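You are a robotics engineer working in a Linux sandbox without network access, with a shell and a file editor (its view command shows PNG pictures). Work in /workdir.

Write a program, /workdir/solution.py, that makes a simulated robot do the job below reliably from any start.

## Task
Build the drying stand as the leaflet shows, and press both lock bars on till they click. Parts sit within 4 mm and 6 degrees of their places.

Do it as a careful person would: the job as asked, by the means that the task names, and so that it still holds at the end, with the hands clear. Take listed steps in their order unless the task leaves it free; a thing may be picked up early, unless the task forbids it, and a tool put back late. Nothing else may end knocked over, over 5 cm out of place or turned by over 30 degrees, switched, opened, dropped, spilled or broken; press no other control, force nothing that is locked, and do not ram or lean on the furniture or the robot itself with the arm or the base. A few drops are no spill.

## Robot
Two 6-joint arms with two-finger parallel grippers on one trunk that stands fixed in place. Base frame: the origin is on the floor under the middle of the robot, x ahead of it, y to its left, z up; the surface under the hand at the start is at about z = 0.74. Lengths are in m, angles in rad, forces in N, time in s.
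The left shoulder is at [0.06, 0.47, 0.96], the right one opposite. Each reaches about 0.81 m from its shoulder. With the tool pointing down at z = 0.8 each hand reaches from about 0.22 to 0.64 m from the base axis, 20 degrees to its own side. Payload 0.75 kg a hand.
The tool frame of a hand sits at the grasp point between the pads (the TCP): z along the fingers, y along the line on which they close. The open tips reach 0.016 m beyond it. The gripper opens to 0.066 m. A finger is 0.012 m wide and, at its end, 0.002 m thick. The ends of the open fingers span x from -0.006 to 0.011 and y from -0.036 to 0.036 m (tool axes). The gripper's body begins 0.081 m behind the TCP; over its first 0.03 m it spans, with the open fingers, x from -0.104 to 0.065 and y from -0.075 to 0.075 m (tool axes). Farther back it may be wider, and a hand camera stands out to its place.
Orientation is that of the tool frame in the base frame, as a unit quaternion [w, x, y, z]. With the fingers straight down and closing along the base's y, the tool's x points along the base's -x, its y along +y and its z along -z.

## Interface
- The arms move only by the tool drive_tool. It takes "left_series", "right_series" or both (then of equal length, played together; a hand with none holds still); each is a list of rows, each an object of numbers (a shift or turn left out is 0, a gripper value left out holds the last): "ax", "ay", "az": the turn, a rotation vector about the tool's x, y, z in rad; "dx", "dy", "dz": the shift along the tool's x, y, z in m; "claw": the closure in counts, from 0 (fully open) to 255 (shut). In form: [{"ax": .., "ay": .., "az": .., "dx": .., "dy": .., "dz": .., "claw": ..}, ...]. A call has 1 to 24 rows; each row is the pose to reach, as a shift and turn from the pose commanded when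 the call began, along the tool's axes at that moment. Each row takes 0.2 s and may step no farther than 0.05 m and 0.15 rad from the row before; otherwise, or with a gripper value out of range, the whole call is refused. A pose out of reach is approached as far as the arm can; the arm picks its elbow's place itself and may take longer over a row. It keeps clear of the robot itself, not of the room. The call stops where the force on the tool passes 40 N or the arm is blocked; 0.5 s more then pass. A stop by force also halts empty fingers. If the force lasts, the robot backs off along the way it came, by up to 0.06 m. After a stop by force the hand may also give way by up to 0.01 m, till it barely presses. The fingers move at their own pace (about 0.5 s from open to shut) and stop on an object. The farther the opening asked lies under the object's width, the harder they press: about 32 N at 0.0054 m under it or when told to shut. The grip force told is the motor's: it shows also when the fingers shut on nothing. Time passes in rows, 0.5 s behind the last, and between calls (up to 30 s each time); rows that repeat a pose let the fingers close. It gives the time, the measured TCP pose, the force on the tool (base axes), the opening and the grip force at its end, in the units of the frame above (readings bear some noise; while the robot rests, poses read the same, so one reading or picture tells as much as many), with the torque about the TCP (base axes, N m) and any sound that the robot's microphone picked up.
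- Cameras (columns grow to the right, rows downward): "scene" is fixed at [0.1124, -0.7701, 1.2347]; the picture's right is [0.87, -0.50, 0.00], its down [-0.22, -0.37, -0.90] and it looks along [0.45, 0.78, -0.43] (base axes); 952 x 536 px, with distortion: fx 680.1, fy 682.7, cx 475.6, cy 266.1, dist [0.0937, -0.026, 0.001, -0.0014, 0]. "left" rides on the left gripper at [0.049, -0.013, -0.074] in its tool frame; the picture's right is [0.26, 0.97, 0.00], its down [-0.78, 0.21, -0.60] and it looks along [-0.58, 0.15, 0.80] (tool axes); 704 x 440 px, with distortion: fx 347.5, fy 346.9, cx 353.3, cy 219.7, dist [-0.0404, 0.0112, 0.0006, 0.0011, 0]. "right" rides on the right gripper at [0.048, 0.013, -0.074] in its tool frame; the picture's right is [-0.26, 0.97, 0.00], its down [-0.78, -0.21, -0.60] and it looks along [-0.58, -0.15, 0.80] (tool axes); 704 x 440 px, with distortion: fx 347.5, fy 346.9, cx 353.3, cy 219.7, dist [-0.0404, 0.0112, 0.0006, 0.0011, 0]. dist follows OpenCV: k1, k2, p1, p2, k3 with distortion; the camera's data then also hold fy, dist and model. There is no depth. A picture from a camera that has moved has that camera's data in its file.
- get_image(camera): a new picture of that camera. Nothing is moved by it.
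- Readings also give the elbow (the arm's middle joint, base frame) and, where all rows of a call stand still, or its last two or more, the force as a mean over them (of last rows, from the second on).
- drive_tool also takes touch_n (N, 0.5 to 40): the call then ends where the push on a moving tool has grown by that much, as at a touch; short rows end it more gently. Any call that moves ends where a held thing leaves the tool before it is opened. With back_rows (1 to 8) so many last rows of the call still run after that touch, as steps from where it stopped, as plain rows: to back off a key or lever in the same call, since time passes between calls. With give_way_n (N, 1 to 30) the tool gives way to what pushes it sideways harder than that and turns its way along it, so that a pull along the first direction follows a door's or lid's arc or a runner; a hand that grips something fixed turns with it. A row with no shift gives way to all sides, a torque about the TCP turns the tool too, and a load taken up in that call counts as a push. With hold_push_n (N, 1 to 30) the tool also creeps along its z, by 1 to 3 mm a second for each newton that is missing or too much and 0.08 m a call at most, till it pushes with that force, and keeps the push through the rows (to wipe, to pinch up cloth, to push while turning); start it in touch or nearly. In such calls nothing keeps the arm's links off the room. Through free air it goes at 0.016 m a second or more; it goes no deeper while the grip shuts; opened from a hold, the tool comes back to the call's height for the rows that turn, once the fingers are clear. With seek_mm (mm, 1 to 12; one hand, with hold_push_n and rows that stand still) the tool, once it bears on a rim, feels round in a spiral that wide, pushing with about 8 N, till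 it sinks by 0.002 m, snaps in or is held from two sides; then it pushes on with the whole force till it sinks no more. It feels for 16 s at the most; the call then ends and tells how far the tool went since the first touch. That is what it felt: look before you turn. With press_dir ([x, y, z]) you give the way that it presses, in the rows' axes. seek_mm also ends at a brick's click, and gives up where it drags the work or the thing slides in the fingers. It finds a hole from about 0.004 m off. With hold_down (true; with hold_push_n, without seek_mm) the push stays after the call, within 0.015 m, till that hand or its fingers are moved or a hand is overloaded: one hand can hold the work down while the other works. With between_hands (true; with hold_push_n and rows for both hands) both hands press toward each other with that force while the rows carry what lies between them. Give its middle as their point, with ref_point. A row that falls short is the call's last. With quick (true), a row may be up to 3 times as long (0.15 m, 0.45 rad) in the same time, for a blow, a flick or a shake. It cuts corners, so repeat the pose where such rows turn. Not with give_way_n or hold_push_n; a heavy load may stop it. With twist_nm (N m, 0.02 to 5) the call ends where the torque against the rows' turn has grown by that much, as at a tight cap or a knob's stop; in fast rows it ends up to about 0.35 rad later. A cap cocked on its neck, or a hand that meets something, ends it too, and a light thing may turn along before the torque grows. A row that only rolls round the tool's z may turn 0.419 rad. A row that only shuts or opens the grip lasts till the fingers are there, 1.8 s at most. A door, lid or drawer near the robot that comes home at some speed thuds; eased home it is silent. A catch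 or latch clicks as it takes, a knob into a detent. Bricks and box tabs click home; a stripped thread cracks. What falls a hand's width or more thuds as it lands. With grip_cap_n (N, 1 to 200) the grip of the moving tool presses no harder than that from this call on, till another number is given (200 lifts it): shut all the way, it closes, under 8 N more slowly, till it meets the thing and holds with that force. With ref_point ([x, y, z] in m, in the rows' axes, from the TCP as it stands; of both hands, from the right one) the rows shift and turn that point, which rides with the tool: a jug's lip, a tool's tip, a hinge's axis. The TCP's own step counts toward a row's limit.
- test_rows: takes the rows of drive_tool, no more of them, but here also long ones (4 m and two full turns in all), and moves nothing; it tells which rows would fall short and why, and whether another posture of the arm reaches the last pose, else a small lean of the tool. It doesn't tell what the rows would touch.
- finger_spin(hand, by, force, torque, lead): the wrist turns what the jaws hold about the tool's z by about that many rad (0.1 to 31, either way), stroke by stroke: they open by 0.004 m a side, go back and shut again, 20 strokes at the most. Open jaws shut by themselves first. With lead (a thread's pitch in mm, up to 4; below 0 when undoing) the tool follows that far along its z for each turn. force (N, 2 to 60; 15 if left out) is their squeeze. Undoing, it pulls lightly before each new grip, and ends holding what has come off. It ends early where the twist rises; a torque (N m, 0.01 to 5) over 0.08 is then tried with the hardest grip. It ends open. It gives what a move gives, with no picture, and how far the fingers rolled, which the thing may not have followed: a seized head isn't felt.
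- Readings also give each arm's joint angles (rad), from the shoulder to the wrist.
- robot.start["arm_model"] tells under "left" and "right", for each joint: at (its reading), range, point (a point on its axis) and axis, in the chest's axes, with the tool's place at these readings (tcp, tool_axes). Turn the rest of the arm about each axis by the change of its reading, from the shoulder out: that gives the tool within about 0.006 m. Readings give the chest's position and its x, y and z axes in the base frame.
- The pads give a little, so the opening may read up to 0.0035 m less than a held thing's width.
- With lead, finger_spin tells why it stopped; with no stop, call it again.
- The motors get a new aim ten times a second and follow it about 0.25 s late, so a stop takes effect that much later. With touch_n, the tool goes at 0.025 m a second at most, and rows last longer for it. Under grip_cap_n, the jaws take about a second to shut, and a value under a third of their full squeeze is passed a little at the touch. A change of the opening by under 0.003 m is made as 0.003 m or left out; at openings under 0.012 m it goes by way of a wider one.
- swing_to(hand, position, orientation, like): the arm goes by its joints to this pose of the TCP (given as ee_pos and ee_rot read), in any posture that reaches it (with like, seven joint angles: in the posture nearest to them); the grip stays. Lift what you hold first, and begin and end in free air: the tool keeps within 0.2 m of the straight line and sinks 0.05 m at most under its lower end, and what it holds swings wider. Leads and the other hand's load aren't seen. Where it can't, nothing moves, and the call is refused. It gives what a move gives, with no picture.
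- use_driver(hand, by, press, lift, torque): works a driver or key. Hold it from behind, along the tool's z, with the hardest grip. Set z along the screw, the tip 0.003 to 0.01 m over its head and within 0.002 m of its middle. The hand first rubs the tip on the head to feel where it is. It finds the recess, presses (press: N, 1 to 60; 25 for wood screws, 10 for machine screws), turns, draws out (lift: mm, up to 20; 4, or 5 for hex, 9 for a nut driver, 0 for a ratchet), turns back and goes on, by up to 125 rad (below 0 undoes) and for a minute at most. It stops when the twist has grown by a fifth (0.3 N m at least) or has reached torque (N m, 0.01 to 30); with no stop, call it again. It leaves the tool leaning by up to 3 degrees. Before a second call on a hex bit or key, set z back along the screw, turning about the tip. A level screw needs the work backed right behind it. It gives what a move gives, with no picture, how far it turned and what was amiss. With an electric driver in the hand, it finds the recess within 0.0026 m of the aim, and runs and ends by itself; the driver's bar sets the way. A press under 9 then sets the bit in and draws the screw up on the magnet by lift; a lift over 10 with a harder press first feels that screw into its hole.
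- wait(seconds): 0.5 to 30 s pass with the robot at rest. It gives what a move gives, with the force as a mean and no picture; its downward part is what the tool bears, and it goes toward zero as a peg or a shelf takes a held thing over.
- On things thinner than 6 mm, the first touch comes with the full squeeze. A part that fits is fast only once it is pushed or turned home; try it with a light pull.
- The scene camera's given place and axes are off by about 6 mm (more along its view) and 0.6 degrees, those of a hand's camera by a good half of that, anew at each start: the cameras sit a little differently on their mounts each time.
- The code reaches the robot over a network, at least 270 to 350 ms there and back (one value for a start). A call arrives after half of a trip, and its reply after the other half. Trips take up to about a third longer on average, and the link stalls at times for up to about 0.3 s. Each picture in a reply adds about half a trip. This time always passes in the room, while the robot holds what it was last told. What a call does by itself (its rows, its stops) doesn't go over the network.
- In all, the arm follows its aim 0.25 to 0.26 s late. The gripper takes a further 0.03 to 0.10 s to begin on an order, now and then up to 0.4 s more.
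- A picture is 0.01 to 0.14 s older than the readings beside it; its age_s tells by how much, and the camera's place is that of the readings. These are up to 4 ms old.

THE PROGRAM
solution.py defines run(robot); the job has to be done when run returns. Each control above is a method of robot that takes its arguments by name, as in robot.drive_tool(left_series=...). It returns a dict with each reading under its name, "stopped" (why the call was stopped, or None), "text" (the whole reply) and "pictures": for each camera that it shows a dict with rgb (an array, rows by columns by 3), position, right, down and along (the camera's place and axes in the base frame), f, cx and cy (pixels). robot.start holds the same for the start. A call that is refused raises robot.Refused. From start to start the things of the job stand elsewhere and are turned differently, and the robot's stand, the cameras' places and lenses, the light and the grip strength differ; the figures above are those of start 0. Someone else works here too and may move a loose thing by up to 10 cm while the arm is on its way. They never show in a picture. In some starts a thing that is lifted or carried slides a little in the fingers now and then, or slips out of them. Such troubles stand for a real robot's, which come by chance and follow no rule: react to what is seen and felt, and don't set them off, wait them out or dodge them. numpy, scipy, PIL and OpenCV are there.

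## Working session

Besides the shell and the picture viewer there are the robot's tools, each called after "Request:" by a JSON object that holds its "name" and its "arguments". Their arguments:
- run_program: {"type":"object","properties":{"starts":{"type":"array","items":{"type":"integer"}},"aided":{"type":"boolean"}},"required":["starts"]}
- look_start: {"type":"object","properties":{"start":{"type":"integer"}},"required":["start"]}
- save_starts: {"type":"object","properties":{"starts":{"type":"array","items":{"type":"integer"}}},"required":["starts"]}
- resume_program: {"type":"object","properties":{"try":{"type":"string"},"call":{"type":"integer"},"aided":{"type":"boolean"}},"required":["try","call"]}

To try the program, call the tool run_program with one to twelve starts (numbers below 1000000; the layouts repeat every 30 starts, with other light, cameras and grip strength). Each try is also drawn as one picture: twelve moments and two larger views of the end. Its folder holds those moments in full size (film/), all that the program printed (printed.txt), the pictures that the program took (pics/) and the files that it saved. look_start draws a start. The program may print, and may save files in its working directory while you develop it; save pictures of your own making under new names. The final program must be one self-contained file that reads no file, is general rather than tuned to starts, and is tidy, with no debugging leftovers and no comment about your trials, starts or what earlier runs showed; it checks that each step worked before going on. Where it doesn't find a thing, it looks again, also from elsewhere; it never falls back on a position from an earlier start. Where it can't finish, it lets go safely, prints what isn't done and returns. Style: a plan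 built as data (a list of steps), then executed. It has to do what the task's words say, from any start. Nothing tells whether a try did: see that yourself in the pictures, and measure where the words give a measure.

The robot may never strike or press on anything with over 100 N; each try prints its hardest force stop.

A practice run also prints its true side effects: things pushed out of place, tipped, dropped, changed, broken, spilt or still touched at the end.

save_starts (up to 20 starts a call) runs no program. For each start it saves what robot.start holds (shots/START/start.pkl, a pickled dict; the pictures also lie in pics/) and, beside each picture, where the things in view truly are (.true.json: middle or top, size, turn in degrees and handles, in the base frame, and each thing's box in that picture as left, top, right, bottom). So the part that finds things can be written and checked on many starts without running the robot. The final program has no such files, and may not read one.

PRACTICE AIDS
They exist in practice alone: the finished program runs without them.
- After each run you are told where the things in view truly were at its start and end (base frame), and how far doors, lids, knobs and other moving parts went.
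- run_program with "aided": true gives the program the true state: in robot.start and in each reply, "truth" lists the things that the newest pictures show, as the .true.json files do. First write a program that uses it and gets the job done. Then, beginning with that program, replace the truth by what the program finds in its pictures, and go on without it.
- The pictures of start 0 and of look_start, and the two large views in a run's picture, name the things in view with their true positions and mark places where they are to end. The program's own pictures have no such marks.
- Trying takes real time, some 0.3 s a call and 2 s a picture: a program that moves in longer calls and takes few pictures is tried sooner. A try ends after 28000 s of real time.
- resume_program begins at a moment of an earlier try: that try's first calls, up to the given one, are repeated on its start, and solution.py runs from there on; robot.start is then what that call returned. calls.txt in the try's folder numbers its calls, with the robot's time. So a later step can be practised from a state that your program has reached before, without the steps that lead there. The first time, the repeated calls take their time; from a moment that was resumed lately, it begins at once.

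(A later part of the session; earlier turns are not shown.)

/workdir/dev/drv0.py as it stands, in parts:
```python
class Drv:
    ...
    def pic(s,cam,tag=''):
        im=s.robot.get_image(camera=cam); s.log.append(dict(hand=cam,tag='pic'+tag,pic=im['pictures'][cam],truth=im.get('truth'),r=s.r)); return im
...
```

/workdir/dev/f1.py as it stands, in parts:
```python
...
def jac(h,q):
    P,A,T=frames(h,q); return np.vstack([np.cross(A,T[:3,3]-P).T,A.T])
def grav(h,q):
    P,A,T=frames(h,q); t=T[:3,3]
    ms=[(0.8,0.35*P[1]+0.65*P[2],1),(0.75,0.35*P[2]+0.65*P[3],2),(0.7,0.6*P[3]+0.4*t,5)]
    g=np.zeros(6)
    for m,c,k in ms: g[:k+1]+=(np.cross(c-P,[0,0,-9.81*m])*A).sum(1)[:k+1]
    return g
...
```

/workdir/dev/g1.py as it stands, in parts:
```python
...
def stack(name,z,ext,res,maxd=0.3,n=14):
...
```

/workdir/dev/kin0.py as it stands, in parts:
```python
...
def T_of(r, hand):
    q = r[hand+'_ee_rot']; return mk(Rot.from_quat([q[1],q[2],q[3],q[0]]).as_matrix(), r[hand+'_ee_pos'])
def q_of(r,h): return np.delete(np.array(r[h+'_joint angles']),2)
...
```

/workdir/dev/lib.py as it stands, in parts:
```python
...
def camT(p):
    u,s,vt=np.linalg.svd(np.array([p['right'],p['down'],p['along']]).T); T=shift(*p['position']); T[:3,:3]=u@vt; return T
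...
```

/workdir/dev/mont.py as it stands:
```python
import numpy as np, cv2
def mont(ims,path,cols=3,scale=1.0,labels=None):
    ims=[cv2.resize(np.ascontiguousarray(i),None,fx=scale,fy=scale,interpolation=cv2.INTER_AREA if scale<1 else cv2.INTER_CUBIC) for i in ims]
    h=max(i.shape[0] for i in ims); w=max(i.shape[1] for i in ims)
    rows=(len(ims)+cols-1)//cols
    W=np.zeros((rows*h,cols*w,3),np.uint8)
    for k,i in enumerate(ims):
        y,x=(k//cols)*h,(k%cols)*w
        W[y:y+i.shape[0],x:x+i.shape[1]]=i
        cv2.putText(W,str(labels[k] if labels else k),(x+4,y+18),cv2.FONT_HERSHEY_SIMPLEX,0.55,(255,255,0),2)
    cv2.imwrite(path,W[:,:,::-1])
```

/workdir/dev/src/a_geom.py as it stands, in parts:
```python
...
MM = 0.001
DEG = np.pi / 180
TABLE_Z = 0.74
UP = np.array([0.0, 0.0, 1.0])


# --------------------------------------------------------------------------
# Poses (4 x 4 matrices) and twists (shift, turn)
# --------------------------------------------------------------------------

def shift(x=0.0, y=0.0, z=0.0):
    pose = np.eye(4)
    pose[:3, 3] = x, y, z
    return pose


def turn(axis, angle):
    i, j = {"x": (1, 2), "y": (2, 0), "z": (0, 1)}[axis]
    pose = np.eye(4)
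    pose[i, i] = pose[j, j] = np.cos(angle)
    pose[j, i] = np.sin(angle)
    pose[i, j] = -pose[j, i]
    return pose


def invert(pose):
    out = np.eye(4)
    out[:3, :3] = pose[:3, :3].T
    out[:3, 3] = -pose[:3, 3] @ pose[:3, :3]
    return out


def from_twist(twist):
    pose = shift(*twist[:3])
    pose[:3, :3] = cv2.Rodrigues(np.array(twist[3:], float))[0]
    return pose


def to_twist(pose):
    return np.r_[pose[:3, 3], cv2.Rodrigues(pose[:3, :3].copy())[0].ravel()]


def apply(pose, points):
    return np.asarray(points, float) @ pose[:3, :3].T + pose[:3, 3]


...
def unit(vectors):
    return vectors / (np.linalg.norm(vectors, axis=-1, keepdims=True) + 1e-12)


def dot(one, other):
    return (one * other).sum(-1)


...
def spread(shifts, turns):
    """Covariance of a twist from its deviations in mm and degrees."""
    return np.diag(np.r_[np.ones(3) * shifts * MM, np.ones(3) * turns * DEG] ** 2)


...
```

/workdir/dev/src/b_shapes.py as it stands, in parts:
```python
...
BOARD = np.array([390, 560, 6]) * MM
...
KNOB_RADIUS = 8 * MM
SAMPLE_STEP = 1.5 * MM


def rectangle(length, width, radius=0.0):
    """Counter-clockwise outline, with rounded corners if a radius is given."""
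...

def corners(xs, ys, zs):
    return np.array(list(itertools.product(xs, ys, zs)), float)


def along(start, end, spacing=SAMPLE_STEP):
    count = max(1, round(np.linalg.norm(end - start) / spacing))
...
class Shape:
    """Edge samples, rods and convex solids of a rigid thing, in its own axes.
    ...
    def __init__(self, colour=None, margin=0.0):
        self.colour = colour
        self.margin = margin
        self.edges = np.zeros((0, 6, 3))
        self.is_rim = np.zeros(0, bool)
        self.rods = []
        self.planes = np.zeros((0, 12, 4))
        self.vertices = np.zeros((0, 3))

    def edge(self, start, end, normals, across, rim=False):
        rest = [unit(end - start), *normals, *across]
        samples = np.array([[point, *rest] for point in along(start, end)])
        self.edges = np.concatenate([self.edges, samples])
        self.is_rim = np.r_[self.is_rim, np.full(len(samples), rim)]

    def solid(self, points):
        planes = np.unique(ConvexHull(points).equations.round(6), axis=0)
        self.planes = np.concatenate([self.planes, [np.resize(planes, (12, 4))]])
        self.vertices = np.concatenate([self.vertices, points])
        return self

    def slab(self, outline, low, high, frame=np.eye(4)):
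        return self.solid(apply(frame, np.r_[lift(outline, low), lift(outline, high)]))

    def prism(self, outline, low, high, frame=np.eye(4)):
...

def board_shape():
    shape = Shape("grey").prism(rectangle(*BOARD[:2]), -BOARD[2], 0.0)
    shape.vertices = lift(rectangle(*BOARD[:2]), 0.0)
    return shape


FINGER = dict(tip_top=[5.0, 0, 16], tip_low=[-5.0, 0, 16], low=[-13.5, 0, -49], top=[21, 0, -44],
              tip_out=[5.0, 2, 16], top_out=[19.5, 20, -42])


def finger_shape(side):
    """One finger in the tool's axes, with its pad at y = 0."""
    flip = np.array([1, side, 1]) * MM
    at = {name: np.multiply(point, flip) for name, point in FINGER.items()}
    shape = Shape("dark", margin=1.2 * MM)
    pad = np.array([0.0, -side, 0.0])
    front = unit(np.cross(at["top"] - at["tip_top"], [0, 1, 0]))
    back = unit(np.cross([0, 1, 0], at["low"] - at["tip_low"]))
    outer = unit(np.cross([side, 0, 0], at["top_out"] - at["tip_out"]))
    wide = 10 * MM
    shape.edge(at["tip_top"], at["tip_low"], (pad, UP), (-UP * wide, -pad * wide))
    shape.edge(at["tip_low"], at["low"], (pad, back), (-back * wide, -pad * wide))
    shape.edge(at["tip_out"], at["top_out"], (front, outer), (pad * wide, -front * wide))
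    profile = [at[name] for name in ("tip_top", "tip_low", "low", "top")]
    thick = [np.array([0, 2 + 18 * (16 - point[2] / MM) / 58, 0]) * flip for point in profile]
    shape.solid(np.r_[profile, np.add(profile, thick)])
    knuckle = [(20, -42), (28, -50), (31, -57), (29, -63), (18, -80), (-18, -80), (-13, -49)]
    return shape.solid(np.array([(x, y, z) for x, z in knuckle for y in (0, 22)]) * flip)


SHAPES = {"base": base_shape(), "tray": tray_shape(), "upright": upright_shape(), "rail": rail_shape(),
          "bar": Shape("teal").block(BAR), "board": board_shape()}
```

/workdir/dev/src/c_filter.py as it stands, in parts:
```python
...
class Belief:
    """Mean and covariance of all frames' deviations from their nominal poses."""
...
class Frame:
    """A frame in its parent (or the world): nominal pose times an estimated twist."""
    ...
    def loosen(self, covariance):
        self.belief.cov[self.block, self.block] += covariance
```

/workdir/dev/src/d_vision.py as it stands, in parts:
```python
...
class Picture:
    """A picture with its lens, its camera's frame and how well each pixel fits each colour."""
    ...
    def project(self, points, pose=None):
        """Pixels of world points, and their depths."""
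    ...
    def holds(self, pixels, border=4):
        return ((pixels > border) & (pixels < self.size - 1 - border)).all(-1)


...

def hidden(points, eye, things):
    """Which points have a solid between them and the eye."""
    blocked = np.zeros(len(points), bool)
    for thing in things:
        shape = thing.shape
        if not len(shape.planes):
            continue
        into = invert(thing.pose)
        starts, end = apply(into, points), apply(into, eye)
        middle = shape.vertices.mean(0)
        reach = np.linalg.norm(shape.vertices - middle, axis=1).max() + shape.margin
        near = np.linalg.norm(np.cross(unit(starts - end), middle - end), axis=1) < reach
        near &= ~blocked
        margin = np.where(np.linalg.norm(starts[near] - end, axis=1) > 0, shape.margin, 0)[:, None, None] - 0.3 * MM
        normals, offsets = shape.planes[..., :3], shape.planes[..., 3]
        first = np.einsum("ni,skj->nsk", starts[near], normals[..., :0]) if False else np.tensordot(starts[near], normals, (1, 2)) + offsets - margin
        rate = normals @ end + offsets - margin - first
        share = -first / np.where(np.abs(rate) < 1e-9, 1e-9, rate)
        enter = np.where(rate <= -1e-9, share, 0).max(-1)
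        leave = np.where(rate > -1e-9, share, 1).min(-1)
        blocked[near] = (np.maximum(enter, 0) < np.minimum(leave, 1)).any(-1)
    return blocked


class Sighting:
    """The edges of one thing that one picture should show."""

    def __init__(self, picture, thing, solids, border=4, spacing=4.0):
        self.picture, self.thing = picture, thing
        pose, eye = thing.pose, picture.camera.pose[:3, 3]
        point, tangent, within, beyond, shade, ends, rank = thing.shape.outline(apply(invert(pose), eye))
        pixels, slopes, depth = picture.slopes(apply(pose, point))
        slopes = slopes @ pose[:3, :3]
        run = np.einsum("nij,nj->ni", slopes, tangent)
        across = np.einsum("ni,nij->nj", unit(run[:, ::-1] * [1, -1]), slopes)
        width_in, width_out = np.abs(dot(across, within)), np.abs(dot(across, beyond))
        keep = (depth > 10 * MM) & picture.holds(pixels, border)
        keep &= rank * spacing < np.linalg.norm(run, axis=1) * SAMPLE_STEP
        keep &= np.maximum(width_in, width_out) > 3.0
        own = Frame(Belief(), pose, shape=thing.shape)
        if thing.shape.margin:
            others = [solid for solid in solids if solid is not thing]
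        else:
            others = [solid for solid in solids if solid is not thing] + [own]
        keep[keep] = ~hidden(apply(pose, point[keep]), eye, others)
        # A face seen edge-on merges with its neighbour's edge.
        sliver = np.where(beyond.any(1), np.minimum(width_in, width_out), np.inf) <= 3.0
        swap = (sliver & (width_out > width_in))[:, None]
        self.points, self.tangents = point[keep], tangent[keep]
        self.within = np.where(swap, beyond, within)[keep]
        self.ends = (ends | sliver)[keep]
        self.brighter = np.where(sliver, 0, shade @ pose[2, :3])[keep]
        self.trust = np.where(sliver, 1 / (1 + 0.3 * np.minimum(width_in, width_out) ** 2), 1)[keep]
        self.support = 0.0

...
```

```bash
cd /workdir/dev && cat > t.py <<'E'
from f1 import *
R=[]
for s in (2,9,28):
    d=pickle.load(open(f'data/id{s}.pkl','rb')); pc=None
    for l in d['log']:
        if l['tag']=='touch': break
        if l['tag'] in('id','wait','wait2','press','swing'):
            h=l['hand']; q=q_of(l['r'],h); T=T_of(l['r'],h); J=jac(h,q)
            tw=lambda A,B:np.r_[A[:3,3]-B[:3,3],Rot.from_matrix(A[:3,:3]@B[:3,:3].T).as_rotvec()]
            tau=J.T@np.r_[l['r'][h+'_force'],l['r'][h+'_wrist_torque']]
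            R.append((s,l['tag'],tw(T,l['cmd']),np.c_[J*tau,J*grav(h,q)],tw(l['cmd'],pc) if pc is not None else np.zeros(6),tau)); pc=l['cmd']
W=np.array([1,1,1,.2,.2,.2])
c=np.linalg.lstsq(np.vstack([r[3]*W[:,None] for r in R]),np.concatenate([r[2]*W for r in R]),rcond=1e-6)[0]; print(c)
res=np.array([r[2]-r[3]@c for r in R]); print(res.std(0)*1e3)
for r,e in list(zip(R,res))[4:40]: print(r[1].ljust(5),(r[4]*1e3).round(1),'res',(e*1e3).round(1),'tau',r[5].round(2))
E
python3 t.py
```

```text
[-0.0001  0.0052 -0.0025  0.0137  0.0042  0.048   0.      0.0024  0.0023  0.0107 -0.0002  0.    ]
[1.7881 1.3795 2.7928 6.2659 7.2773 4.7027]
swing [ 120.  350. -120.    0.    0.    0.] res [-2.4 -0.4  3.8  5.4 -2.5  4.6] tau [-0.5   1.    3.41 -0.11  2.67  0.02]
id    [-2.8  1.3 -9.   7.4 -8.1  6.7] res [ 1.9  0.4  2.9 -1.1 -3.5 -0.6] tau [ 0.03 -1.33 -1.6   0.09 -0.53  0.04]
id    [  4.2  -2.7   1.3 -13.8  -3.4  -8.6] res [-1.6  0.7  4.6 11.6 -7.7  5.3] tau [ 0.16  1.43  3.87  0.15  2.47 -0.02]
wait  [0. 0. 0. 0. 0. 0.] res [-1.2  0.5  3.9  8.5 -7.3  4.1] tau [ 0.52  0.88  3.08  0.29  2.07 -0.01]
wait2 [0. 0. 0. 0. 0. 0.] res [-0.9  0.7  4.1  8.7 -5.9  3.9] tau [ 0.33  0.74  2.58  0.2   1.74 -0.01]
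id    [-1.3  2.7  6.8 13.4 -6.  -1.9] res [-0.1 -0.8  0.5  0.7  3.4 -2. ] tau [-0.21  1.19  1.2  -0.16  0.38 -0.03]
id    [-2.9 -4.8  3.  -6.8 23.9 -5.7] res [ 0.5  1.7 -3.7 -2.4  2.5  1.4] tau [-0.13 -0.05 -1.81 -0.1  -1.74  0.  ]
wait  [0. 0. 0. 0. 0. 0.] res [ 0.5  1.7 -3.9 -2.5  4.7  0.2] tau [-0.31 -0.43 -2.62 -0.22 -2.15 -0.02]
id    [ 5.2  1.2  5.5  4.3 -4.8 27.1] res [-2.2 -0.2  0.   1.   0.1  1.4] tau [ 0.05  1.38  2.21 -0.06  1.06 -0.02]
id    [ -0.5   4.2 -11.5   0.5  -1.3 -22.1] res [ 2.1 -0.8  3.7  2.3 -9.3 -3.4] tau [ 0.31 -1.65 -0.54  0.22  0.52 -0.01]
wait  [0. 0. 0. 0. 0. 0.] res [ 1.7 -0.5  4.   4.3 -9.3 -2.1] tau [ 0.14 -1.29 -0.26  0.12  0.58 -0.02]
id    [ 1.3  2.4  0.2 -4.4  0.8  2.5] res [  0.3  -1.4   5.8  17.7 -14.5  -4. ] tau [-0.15  1.89  4.27  0.    2.66 -0.  ]
id    [-1.7 -2.8  2.  -4.2  2.   2.2] res [ 1.3 -0.8  2.5  3.4 -7.3 -0.9] tau [0.13 0.56 1.66 0.16 1.09 0.02]
wait  [0. 0. 0. 0. 0. 0.] res [ 1.3 -0.5  2.   3.2 -6.1 -1. ] tau [0.02 0.29 1.49 0.11 1.07 0.02]
id    [ 0.1 -2.4  1.8  3.1 -3.4  3.3] res [ 0.   1.2 -1.5 -3.1  5.6 -3.3] tau [ 0.06 -0.5  -3.13 -0.06 -2.33  0.  ]
id    [ -2.4  -2.2  -7.5  -5.4 -11.6   6.9] res [  1.5   0.2  -2.6 -10.   15.8  -3.2] tau [-0.47 -0.53 -3.71 -0.1  -2.78 -0.01]
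wait  [0. 0. 0. 0. 0. 0.] res [  1.8  -0.3  -3.  -11.6  13.4  -1. ] tau [ 0.13 -0.53 -3.22  0.12 -2.36  0.03]
wait2 [0. 0. 0. 0. 0. 0.] res [  1.   -0.1  -4.2 -10.4  16.1  -4.6] tau [-0.34 -0.6  -4.1  -0.1  -3.04 -0.04]
id    [ -3.5  -0.2  -2.3  10.8  16.  -11.9] res [  0.9   0.2  -4.  -13.2   9.8   1.5] tau [ 0.13  0.16 -2.99 -0.05 -2.57 -0.01]
id    [ -0.5   8.   26.5 -30.9   9.5 -15. ] res [-0.7 -1.7  2.5  8.4 -6.7 -4.5] tau [-0.46  1.7   3.24 -0.08  1.9  -0.02]
wait  [0. 0. 0. 0. 0. 0.] res [-0.7 -1.5  3.4  8.9 -9.8 -3.4] tau [-0.36  1.97  3.53 -0.05  2.02 -0.  ]
id    [  3.3  -6.3 -15.9  25.1 -11.3  17.3] res [ -0.8   1.5  -4.5 -13.9   9.5   0.8] tau [-0.01 -1.   -3.89 -0.12 -2.76 -0.01]
id    [-17.3  21.3  14.   53.7 -14.1  33.6] res [  1.6  -1.1  -5.3 -16.8   6.6  -1.1] tau [ 0.18 -0.21 -3.84  0.04 -3.07  0.01]
wait  [0. 0. 0. 0. 0. 0.] res [  1.2  -0.9  -6.1 -14.2  10.9  -1.5] tau [-0.19 -0.54 -3.83 -0.13 -2.9  -0.03]
id    [ 15.8 -15.1 -13.7 -51.6  -0.9 -29.4] res [ 0.2 -1.   4.7 12.3 -8.   4. ] tau [-0.14  0.91  3.69  0.04  2.61  0.02]
id    [ 2.2 -3.2 -0.8 -1.3 13.  -4.9] res [ -1.6   0.9   4.7   7.8 -13.3   6.3] tau [-0.01  1.36  3.94 -0.06  2.61  0.01]
wait  [0. 0. 0. 0. 0. 0.] res [ -1.7   1.3   4.5  10.2 -10.6   4.5] tau [-0.33  1.1   3.28 -0.23  2.15 -0.02]
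id    [ 0.4 -1.8 -0.   0.4 -3.9 -3. ] res [ 0.   1.4  4.   5.5 -5.6  3.8] tau [ 0.08  0.34  1.71 -0.07  1.22  0.02]
id    [-19.2   8.9  30.8  28.4 -11.3 -27.1] res [ 2.4  0.2 -4.9 -8.2  7.  -4.2] tau [-0.19 -0.05 -3.19 -0.2  -2.95 -0.04]
wait  [0. 0. 0. 0. 0. 0.] res [ 2.   0.1 -3.4 -6.6  7.2 -5.1] tau [-0.27  0.55 -2.74 -0.18 -2.84 -0.06]
wait2 [0. 0. 0. 0. 0. 0.] res [ 2.  -0.1 -4.3 -9.   7.  -5.3] tau [ 0.08 -0.07 -2.61 -0.05 -2.37 -0.07]
id    [ 17.8  -3.6 -23.5 -12.7  15.2  18.9] res [-1.5 -1.3  5.1  6.2 -8.6 -0.2] tau [ 0.19  1.45  3.91 -0.    2.76  0.01]
id    [  2.2  -4.7  -5.9 -19.6  -2.2  11.2] res [-0.6  1.6  5.6 13.9 -9.9  3.7] tau [0.21 1.01 2.99 0.16 1.98 0.07]
wait  [0. 0. 0. 0. 0. 0.] res [-0.5  1.7  5.  13.1 -8.4  1.1] tau [0.03 0.64 2.51 0.11 1.76 0.02]
id    [-1.3 -1.   0.4  4.4  3.1  0.9] res [ 1.   2.6  2.7  2.  -3.8 -2. ] tau [ 0.22 -1.06 -1.25  0.16 -0.52 -0.03]
id    [ -9.3  -2.   37.2  20.6 -28.4  -7.1] res [ 2.1  1.7 -5.7 -4.9 11.7 -2.4] tau [-0.44 -0.83 -3.98 -0.08 -3.27 -0.01]
```

```bash
cd /workdir/dev && python3 - <<'E'
import re
p='src/a_geom.py'; s=open(p).read()
a=s.index('def shift'); b=s.index('def from_twist')
s=s[:a]+'''def shift(x=0.0, y=0.0, z=0.0):
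    pose = np.zeros(np.broadcast(x, y, z).shape + (4, 4)) + IDENTITY
    pose[..., 0, 3], pose[..., 1, 3], pose[..., 2, 3] = x, y, z
    return pose


def turn(axis, angle):
    i, j = {"x": (1, 2), "y": (2, 0), "z": (0, 1)}[axis]
    pose = np.zeros(np.shape(angle) + (4, 4)) + IDENTITY
    pose[..., i, i] = pose[..., j, j] = np.cos(angle)
    pose[..., j, i] = np.sin(angle)
    pose[..., i, j] = -pose[..., j, i]
    return pose


def invert(pose):
    return np.linalg.inv(pose)


def products(*factors):
    """All products of one pose from each factor, as one stack of poses."""
    poses = IDENTITY[None]
    for factor in factors:
        poses = (poses[:, None] @ np.reshape(factor, (-1, 4, 4))).reshape(-1, 4, 4)
    return poses


def degrees(*values):
    return np.radians(np.hstack(values))


'''+s[b:]
s=s.replace('''    return np.asarray(points, float) @ pose[:3, :3].T + pose[:3, 3]
''','''    if pose.ndim > 2:
        return points @ pose[..., :3, :3].swapaxes(-1, -2) + pose[..., None, :3, 3]
    return np.asarray(points, float) @ pose[:3, :3].T + pose[:3, 3]
''').replace('UP = np.array([0.0, 0.0, 1.0])\n','UP = np.array([0.0, 0.0, 1.0])\nIDENTITY = np.eye(4)\n').replace('# Poses (4 x 4 matrices) and','# Poses (4 x 4 matrices, or stacks of them) and')
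open(p,'w').write(s)

p='src/b_shapes.py'; s=open(p).read()
s=s.replace('np.eye(4)','IDENTITY')
s=s.replace('''        self.vertices = np.zeros((0, 3))
''','''        self.vertices = np.zeros((0, 3))
        self.probes = np.zeros((0, 3))
        self.middle, self.radius = np.zeros(3), 0.0
''')
s=s.replace('''        planes = np.unique(ConvexHull(points).equations.round(6), axis=0)
        self.planes = np.concatenate([self.planes, [np.resize(planes, (12, 4))]])
        self.vertices = np.concatenate([self.vertices, points])
        return self
''','''        hull = ConvexHull(points)
        planes = hull.equations.round(6)
        self.planes = np.concatenate([self.planes, [np.resize(np.unique(planes, axis=0), (12, 4))]])
        self.vertices = np.concatenate([self.vertices, points])
        self.middle = (self.vertices.min(0) + self.vertices.max(0)) / 2
        self.radius = np.linalg.norm(self.vertices - self.middle, axis=1).max()
        probes = [self.probes, points]
        for face, neighbours in enumerate(hull.neighbors):
            for corner, other in enumerate(neighbours):
                if face < other and (planes[face] != planes[other]).any():
                    start, end = points[np.delete(hull.simplices[face], corner)]
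                    count = int(min(np.linalg.norm(end - start) / PROBE_STEP, 12))
                    probes.append(np.linspace(start, end, count + 2)[1:-1])
        self.probes = np.concatenate(probes)
        return self

    def box(self, xs, ys, zs, frame=IDENTITY):
        """A solid between bounds given in mm."""
        return self.solid(apply(frame, np.array(list(itertools.product(xs, ys, zs))) * MM))

    def distance(self, points):
        """A lower bound of the points' distances to the solids; negative within."""
        planes = self.planes.transpose(1, 0, 2)
        heights = np.tensordot(planes[..., :3], points, (2, -1))
        return (heights + planes[..., 3].reshape(planes.shape[:2] + (1,) * (points.ndim - 1))).max(0).min(0)
''')
s=s.replace('''def corners(xs, ys, zs):
    return np.array(list(itertools.product(xs, ys, zs)), float)


''','').replace('SAMPLE_STEP = 1.5 * MM\n','SAMPLE_STEP = 1.5 * MM\nPROBE_STEP = 12 * MM\n')
a=s.index('def board_shape'); b=s.index('SHAPES = ')
s=s[:a]+'''def board_shape():
    faces = (rectangle(*BOARD[:2]), -BOARD[2], 0.0)
    return Shape("grey").prism(*faces).slab(*faces)


def finger_shape(side):
    """One finger in the tool's axes, as it stands with the gripper shut."""
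    flip = np.array([1, side, 1]) * MM
    tip_front, tip_back, tip_outer = np.array([(7.5, 0.8, 16), (-2.5, 0.8, 16), (7.5, 1.1, 16)]) * flip
    back, outer = np.array([(-20, 5.07, -40), (19.3, 24.5, -40)]) * flip
    shape = Shape("dark", margin=1.5 * MM)
    pad, ahead, wide = np.array([0.0, -side, 0.0]), np.array([1.0, 0.0, 0.0]), 10 * MM
    shape.edge(tip_front, tip_back, (pad, UP), (-UP * wide, -pad * wide))
    shape.edge(tip_back, 0.3 * tip_back + 0.7 * back, (pad, -ahead), (ahead * wide, -pad * wide))
    shape.edge(tip_outer, 0.4 * tip_outer + 0.6 * outer, (ahead, UP), (pad * wide, -ahead * wide))
    shape.solid(np.array([(7.5, 0.8, 16), (-2.5, 0.8, 16), (7.5, 2, 16), (-2.5, 2, 16),
                          (20, 2, -43), (-21, 5, -43), (20, 25, -43), (-21, 25, -43)]) * flip)
    knuckle = [(20, -43), (28, -49), (32, -56), (31, -63), (20, -82), (-20, -82), (-21, -43)]
    return shape.solid(np.array([(x, y, z) for x, z in knuckle for y in (3, 25)]) * flip)


def hand_shape():
    """The gripper's body, with the bracket on its back, in the tool's axes."""
    shape = Shape(margin=4 * MM).box((-35, 40), (-62, 62), (-105, -78)).box((-35, 35), (-35, 35), (-225, -105))
    return shape.box((-22, 55), (-22, 22), (-30, 1), shift(-82.5 * MM, 0, -104.5 * MM) @ turn("y", 25 * DEG))


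def link_shape():
    return Shape(margin=8 * MM).box((-30, 30), (-40, 40), (-30, 320))


'''+s[b:]
open(p,'w').write(s)

p='src/d_vision.py'; s=open(p).read()
a=s.index('def hidden'); b=s.index('class Sighting')
s=s[:a]+'''def hidden(points, eye, things):
    """Which points have a solid between them and the eye."""
    blocked = np.zeros(len(points), bool)
    for thing in things:
        shape, into = thing.shape, invert(thing.pose)
        starts, end = apply(into, points), apply(into, eye)
        passes = np.linalg.norm(np.cross(unit(starts - end), shape.middle - end), axis=1)
        near = ~blocked & (passes < shape.radius + shape.margin)
        if not near.any():
            continue
        normals, offsets = shape.planes[..., :3], shape.planes[..., 3] - shape.margin + 0.3 * MM
        first = np.tensordot(starts[near], normals, (1, 2)) + offsets
        rate = normals @ end + offsets - first
        share = -first / np.where(np.abs(rate) < 1e-9, 1e-9, rate)
        enter = np.where(rate <= -1e-9, share, 0).max(-1)
        leave = np.where(rate > -1e-9, share, 1).min(-1)
        blocked[near] = (np.maximum(enter, 0) < np.minimum(leave, 1)).any(-1)
    return blocked


'''+s[b:]
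s=s.replace('''        own = Frame(Belief(), pose, shape=thing.shape)
        if thing.shape.margin:
            others = [solid for solid in solids if solid is not thing]
        else:
            others = [solid for solid in solids if solid is not thing] + [own]
''','''        others = [solid for solid in solids if solid is not thing] + ([] if thing.shape.margin else [thing])
''')
open(p,'w').write(s)
E
cat > src/e_kin.py <<'E'
# --------------------------------------------------------------------------
# The arms' geometry and reading errors
# --------------------------------------------------------------------------

UPPER_ARM, FOREARM, WRIST_TO_TCP = 0.30585, 0.3, 0.1997
ELBOW_CRANK = 0.19595
JOINT_LOW = np.array([-3.05, -1.81, 0.035, -3.05, -1.83, -2.96])
JOINT_HIGH = np.array([3.05, 1.22, 3.1, 3.05, 2.19, 2.96])
WIDEST_GAP = 66 * MM
TIP = shift(2.5 * MM, 0, 16 * MM)
DOWN = turn("y", np.pi)
WORK_MIDDLE = shift(0.4, 0, 0.9)


def camera_pose(position, right, along):
    pose = shift(*position)
    forward = unit(np.array(along, float))
    down = unit(np.cross(forward, right))
    pose[:3, :3] = np.c_[np.cross(down, forward), down, forward]
    return pose


class Chain:
    """Kinematics of one arm, elbow up and wrist bent forward; side is 1 on the right."""

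    def __init__(self, side):
        self.side = side
        self.shoulder = np.array([0.06, -0.47 * side, 0.96])

    def links(self, joints):
        """Poses of the upper arm, the forearm, the wrist and the tool."""
        waist, shoulder, elbow, roll, bend, spin = np.moveaxis(joints, -1, 0)
        upper = shift(*self.shoulder) @ turn("z", self.side * waist) @ turn("y", shoulder + ELBOW_CRANK)
        fore = upper @ shift(z=UPPER_ARM) @ turn("y", elbow - ELBOW_CRANK)
        wrist = fore @ shift(z=FOREARM) @ turn("z", self.side * roll) @ turn("y", bend)
        return upper, fore, wrist, wrist @ shift(z=WRIST_TO_TCP) @ turn("z", self.side * spin)

    def tool(self, joints):
        return self.links(joints)[3]

    def axes(self, joints):
        upper, fore, wrist, tool = (link[:3] for link in self.links(joints))
        points = np.array([upper[:, 3]] * 2 + [fore[:, 3]] + [wrist[:, 3]] * 3 + [tool[:, 3]])
        return points, np.array([self.side * UP, upper[:, 1], upper[:, 1],
                                 self.side * fore[:, 2], wrist[:, 1], self.side * tool[:, 2]])

    def jacobian(self, joints):
        """Motion of the TCP along the world's axes for each joint."""
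        points, axes = self.axes(joints)
        return np.r_[np.cross(axes, points[6] - points[:6]).T, axes.T]

    def load(self, joints):
        """Torques of the arm's own weight."""
        points, axes = self.axes(joints)
        torques = np.zeros(6)
        for mass, link, share in [(0.8, 2, 0.65), (0.75, 3, 0.65), (0.7, 6, 0.4)]:
            centre = points[link - 1] + share * (points[link] - points[link - 1])
            torques[:link] += dot(np.cross(centre - points[:link], -9.81 * mass * UP), axes[:link])
        return torques

    def solve(self, poses):
        """Joint angles for tool poses, and their strain: infinite where out of reach."""
        x, y, z = np.moveaxis(poses[..., :3, 3] - WRIST_TO_TCP * poses[..., :3, 2] - self.shoulder, -1, 0)
        span, slope = np.sqrt(x * x + y * y + z * z), np.arctan2(np.hypot(x, y), z)
        inner, outer = (np.arccos(np.clip((near ** 2 + span ** 2 - far ** 2) / (2 * near * span), -1, 1))
                        for near, far in [(UPPER_ARM, FOREARM), (FOREARM, UPPER_ARM)])
        rest = turn("y", -slope - outer) @ turn("z", -np.arctan2(y, x)) @ poses
        bend = np.arccos(np.clip(rest[..., 2, 2], -1, 1))
        joints = np.stack([self.side * np.arctan2(y, x), slope - inner - ELBOW_CRANK, inner + outer + ELBOW_CRANK,
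                           self.side * np.arctan2(rest[..., 1, 2], rest[..., 0, 2]), bend,
                           self.side * np.arctan2(rest[..., 2, 1], -rest[..., 2, 0])], -1)
        room = np.minimum(joints - JOINT_LOW, JOINT_HIGH - joints).min(-1)
        strain = (np.interp(span, [0.52, 0.565, 0.594], [0, 0.5, 3]) + np.interp(bend, [0.15, 0.35, 0.7], [3, 0.5, 0])
                  + np.interp(room, [0.05, 0.3], [3, 0]))
        return joints, np.where((span < 0.594) & (bend > 0.15) & (room > 0.05), strain, np.inf)


class Linkage(Frame):
    """The tool's frame in the arm's root; its unknowns are the joints' reading errors."""

    def __init__(self, belief, chain, root):
        super().__init__(belief, invert(root.nominal), np.eye(6) * 0.03 ** 2, root)
        self.chain = chain
        self.joints = np.zeros(6)
        self.cached = None, None

    @property
    def errors(self):
        return self.belief.mean[self.block]

    @property
    def local(self):
        joints = self.joints + self.errors
        if self.cached[0] != joints.tobytes():
            self.cached = joints.tobytes(), self.nominal @ self.chain.tool(joints)
        return self.cached[1]

    def read(self, joints):
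        self.joints = joints
        into_tool = np.kron(np.eye(2), self.local[:3, :3].T)
        self.basis = into_tool @ self.chain.jacobian(joints + self.errors)


class ArmModel:
    """Where an arm's links, fingers and camera truly are, given its readings."""

    WOBBLE = spread(0.7, 0.15)

    def __init__(self, belief, name):
        side = 1 if name == "right" else -1
        self.name, self.belief, self.chain = name, belief, Chain(side)
        self.root = Frame(belief, WORK_MIDDLE, spread(20, 1.7))
        self.linkage = Linkage(belief, self.chain, self.root)
        self.hand = Frame(belief, IDENTITY, self.WOBBLE, self.linkage, hand_shape())
        mount = camera_pose([0.0483, side * 0.013, -0.0738], [-side * 0.2564, 0.9666, 0], [-0.5762, -side * 0.153, 0.8028])
        self.camera = Frame(belief, mount, spread(np.array([2.5, 2.5, 3.5]), 0.3), self.hand)
        self.fingers = [Frame(belief, IDENTITY, parent=self.hand, shape=finger_shape(sign)) for sign in (1, -1)]
        self.links = [Frame(belief, IDENTITY, parent=self.root, shape=link_shape()) for _ in range(2)]
        self.bodies = [*self.links, self.hand, *self.fingers]
        self.gap = WIDEST_GAP

    @property
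    def joints(self):
        return self.linkage.joints

    def set_joints(self, joints):
        """Takes a reading; what the error model leaves out fades with the way travelled."""
        kept = np.exp(-np.linalg.norm(joints - self.joints) / 1.0)
        block = self.hand.block
        self.belief.mean[block] *= kept
        self.belief.cov[block] *= kept
        self.belief.cov[:, block] *= kept
        self.hand.loosen((1 - kept ** 2) * self.WOBBLE + spread(0.05, 0.02))
        self.linkage.read(joints)
        for link, pose in zip(self.links, self.chain.links(joints + self.linkage.errors)):
            link.nominal = self.linkage.nominal @ pose

    def set_gap(self, gap):
        self.gap = gap
        for finger, sign in zip(self.fingers, (1, -1)):
            finger.nominal = shift(y=sign * gap / 2)

    def solve(self, poses):
        """The readings at which the hand truly has these poses, and their strain."""
        joints, strain = self.chain.solve(self.root.nominal @ invert(self.root.pose) @ poses @ invert(self.hand.local))
        return joints - self.linkage.errors, strain

    def poses(self, joints, gap):
        """True poses of the arm's bodies at these readings."""
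        root = self.root.pose @ self.linkage.nominal
        upper, fore, _, tool = (root @ link for link in self.chain.links(joints + self.linkage.errors))
        hand = tool @ self.hand.local
        return [upper, fore, hand, hand @ shift(y=gap / 2), hand @ shift(y=-gap / 2)]


E
cat >> lib.py <<'E'
def wire(im,pic,frames,scale=1,col=(0,255,0)):
    for f in frames:
        u,z=pic.project(apply(f.pose,f.shape.probes))
        for a in ((u+0.5)*scale-0.5)[(z>0.01)&pic.holds(u,0)]: cv2.circle(im,(int(a[0]*8),int(a[1]*8)),8,col,-1,cv2.LINE_AA,3)
    return im
def bright(rgb,scale=1,g=0.6): return cv2.resize(np.clip(255*(np.asarray(rgb)/255.)**g,0,255).astype(np.uint8),None,fx=scale,fy=scale,interpolation=cv2.INTER_CUBIC)
def q_of(r,h): return np.delete(np.array(r[h+'_joint angles']),2)
E
cat > t.py <<'E'
from lib import *
ims=[]
for s in (0,2,5,8):
    st=pickle.load(open(f'../shots/{s}/start.pkl','rb')); B=Belief(); A=[ArmModel(B,h) for h in ('left','right')]
    for a in A: a.set_joints(q_of(st,a.name)); a.set_gap(0.066)
    p=st['pictures']['scene']; pic=Picture(p,Frame(B,camT(p)))
    tr=Frame(B,IDENTITY,shape=Shape().box((-100,190),(-550,550),(600,830)))
    ims.append(wire(bright(p['rgb']),pic,A[0].bodies+A[1].bodies+[tr]))
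mont(ims,'m0.png',2,1)
E
python3 t.py
```

```text
(no output)
```

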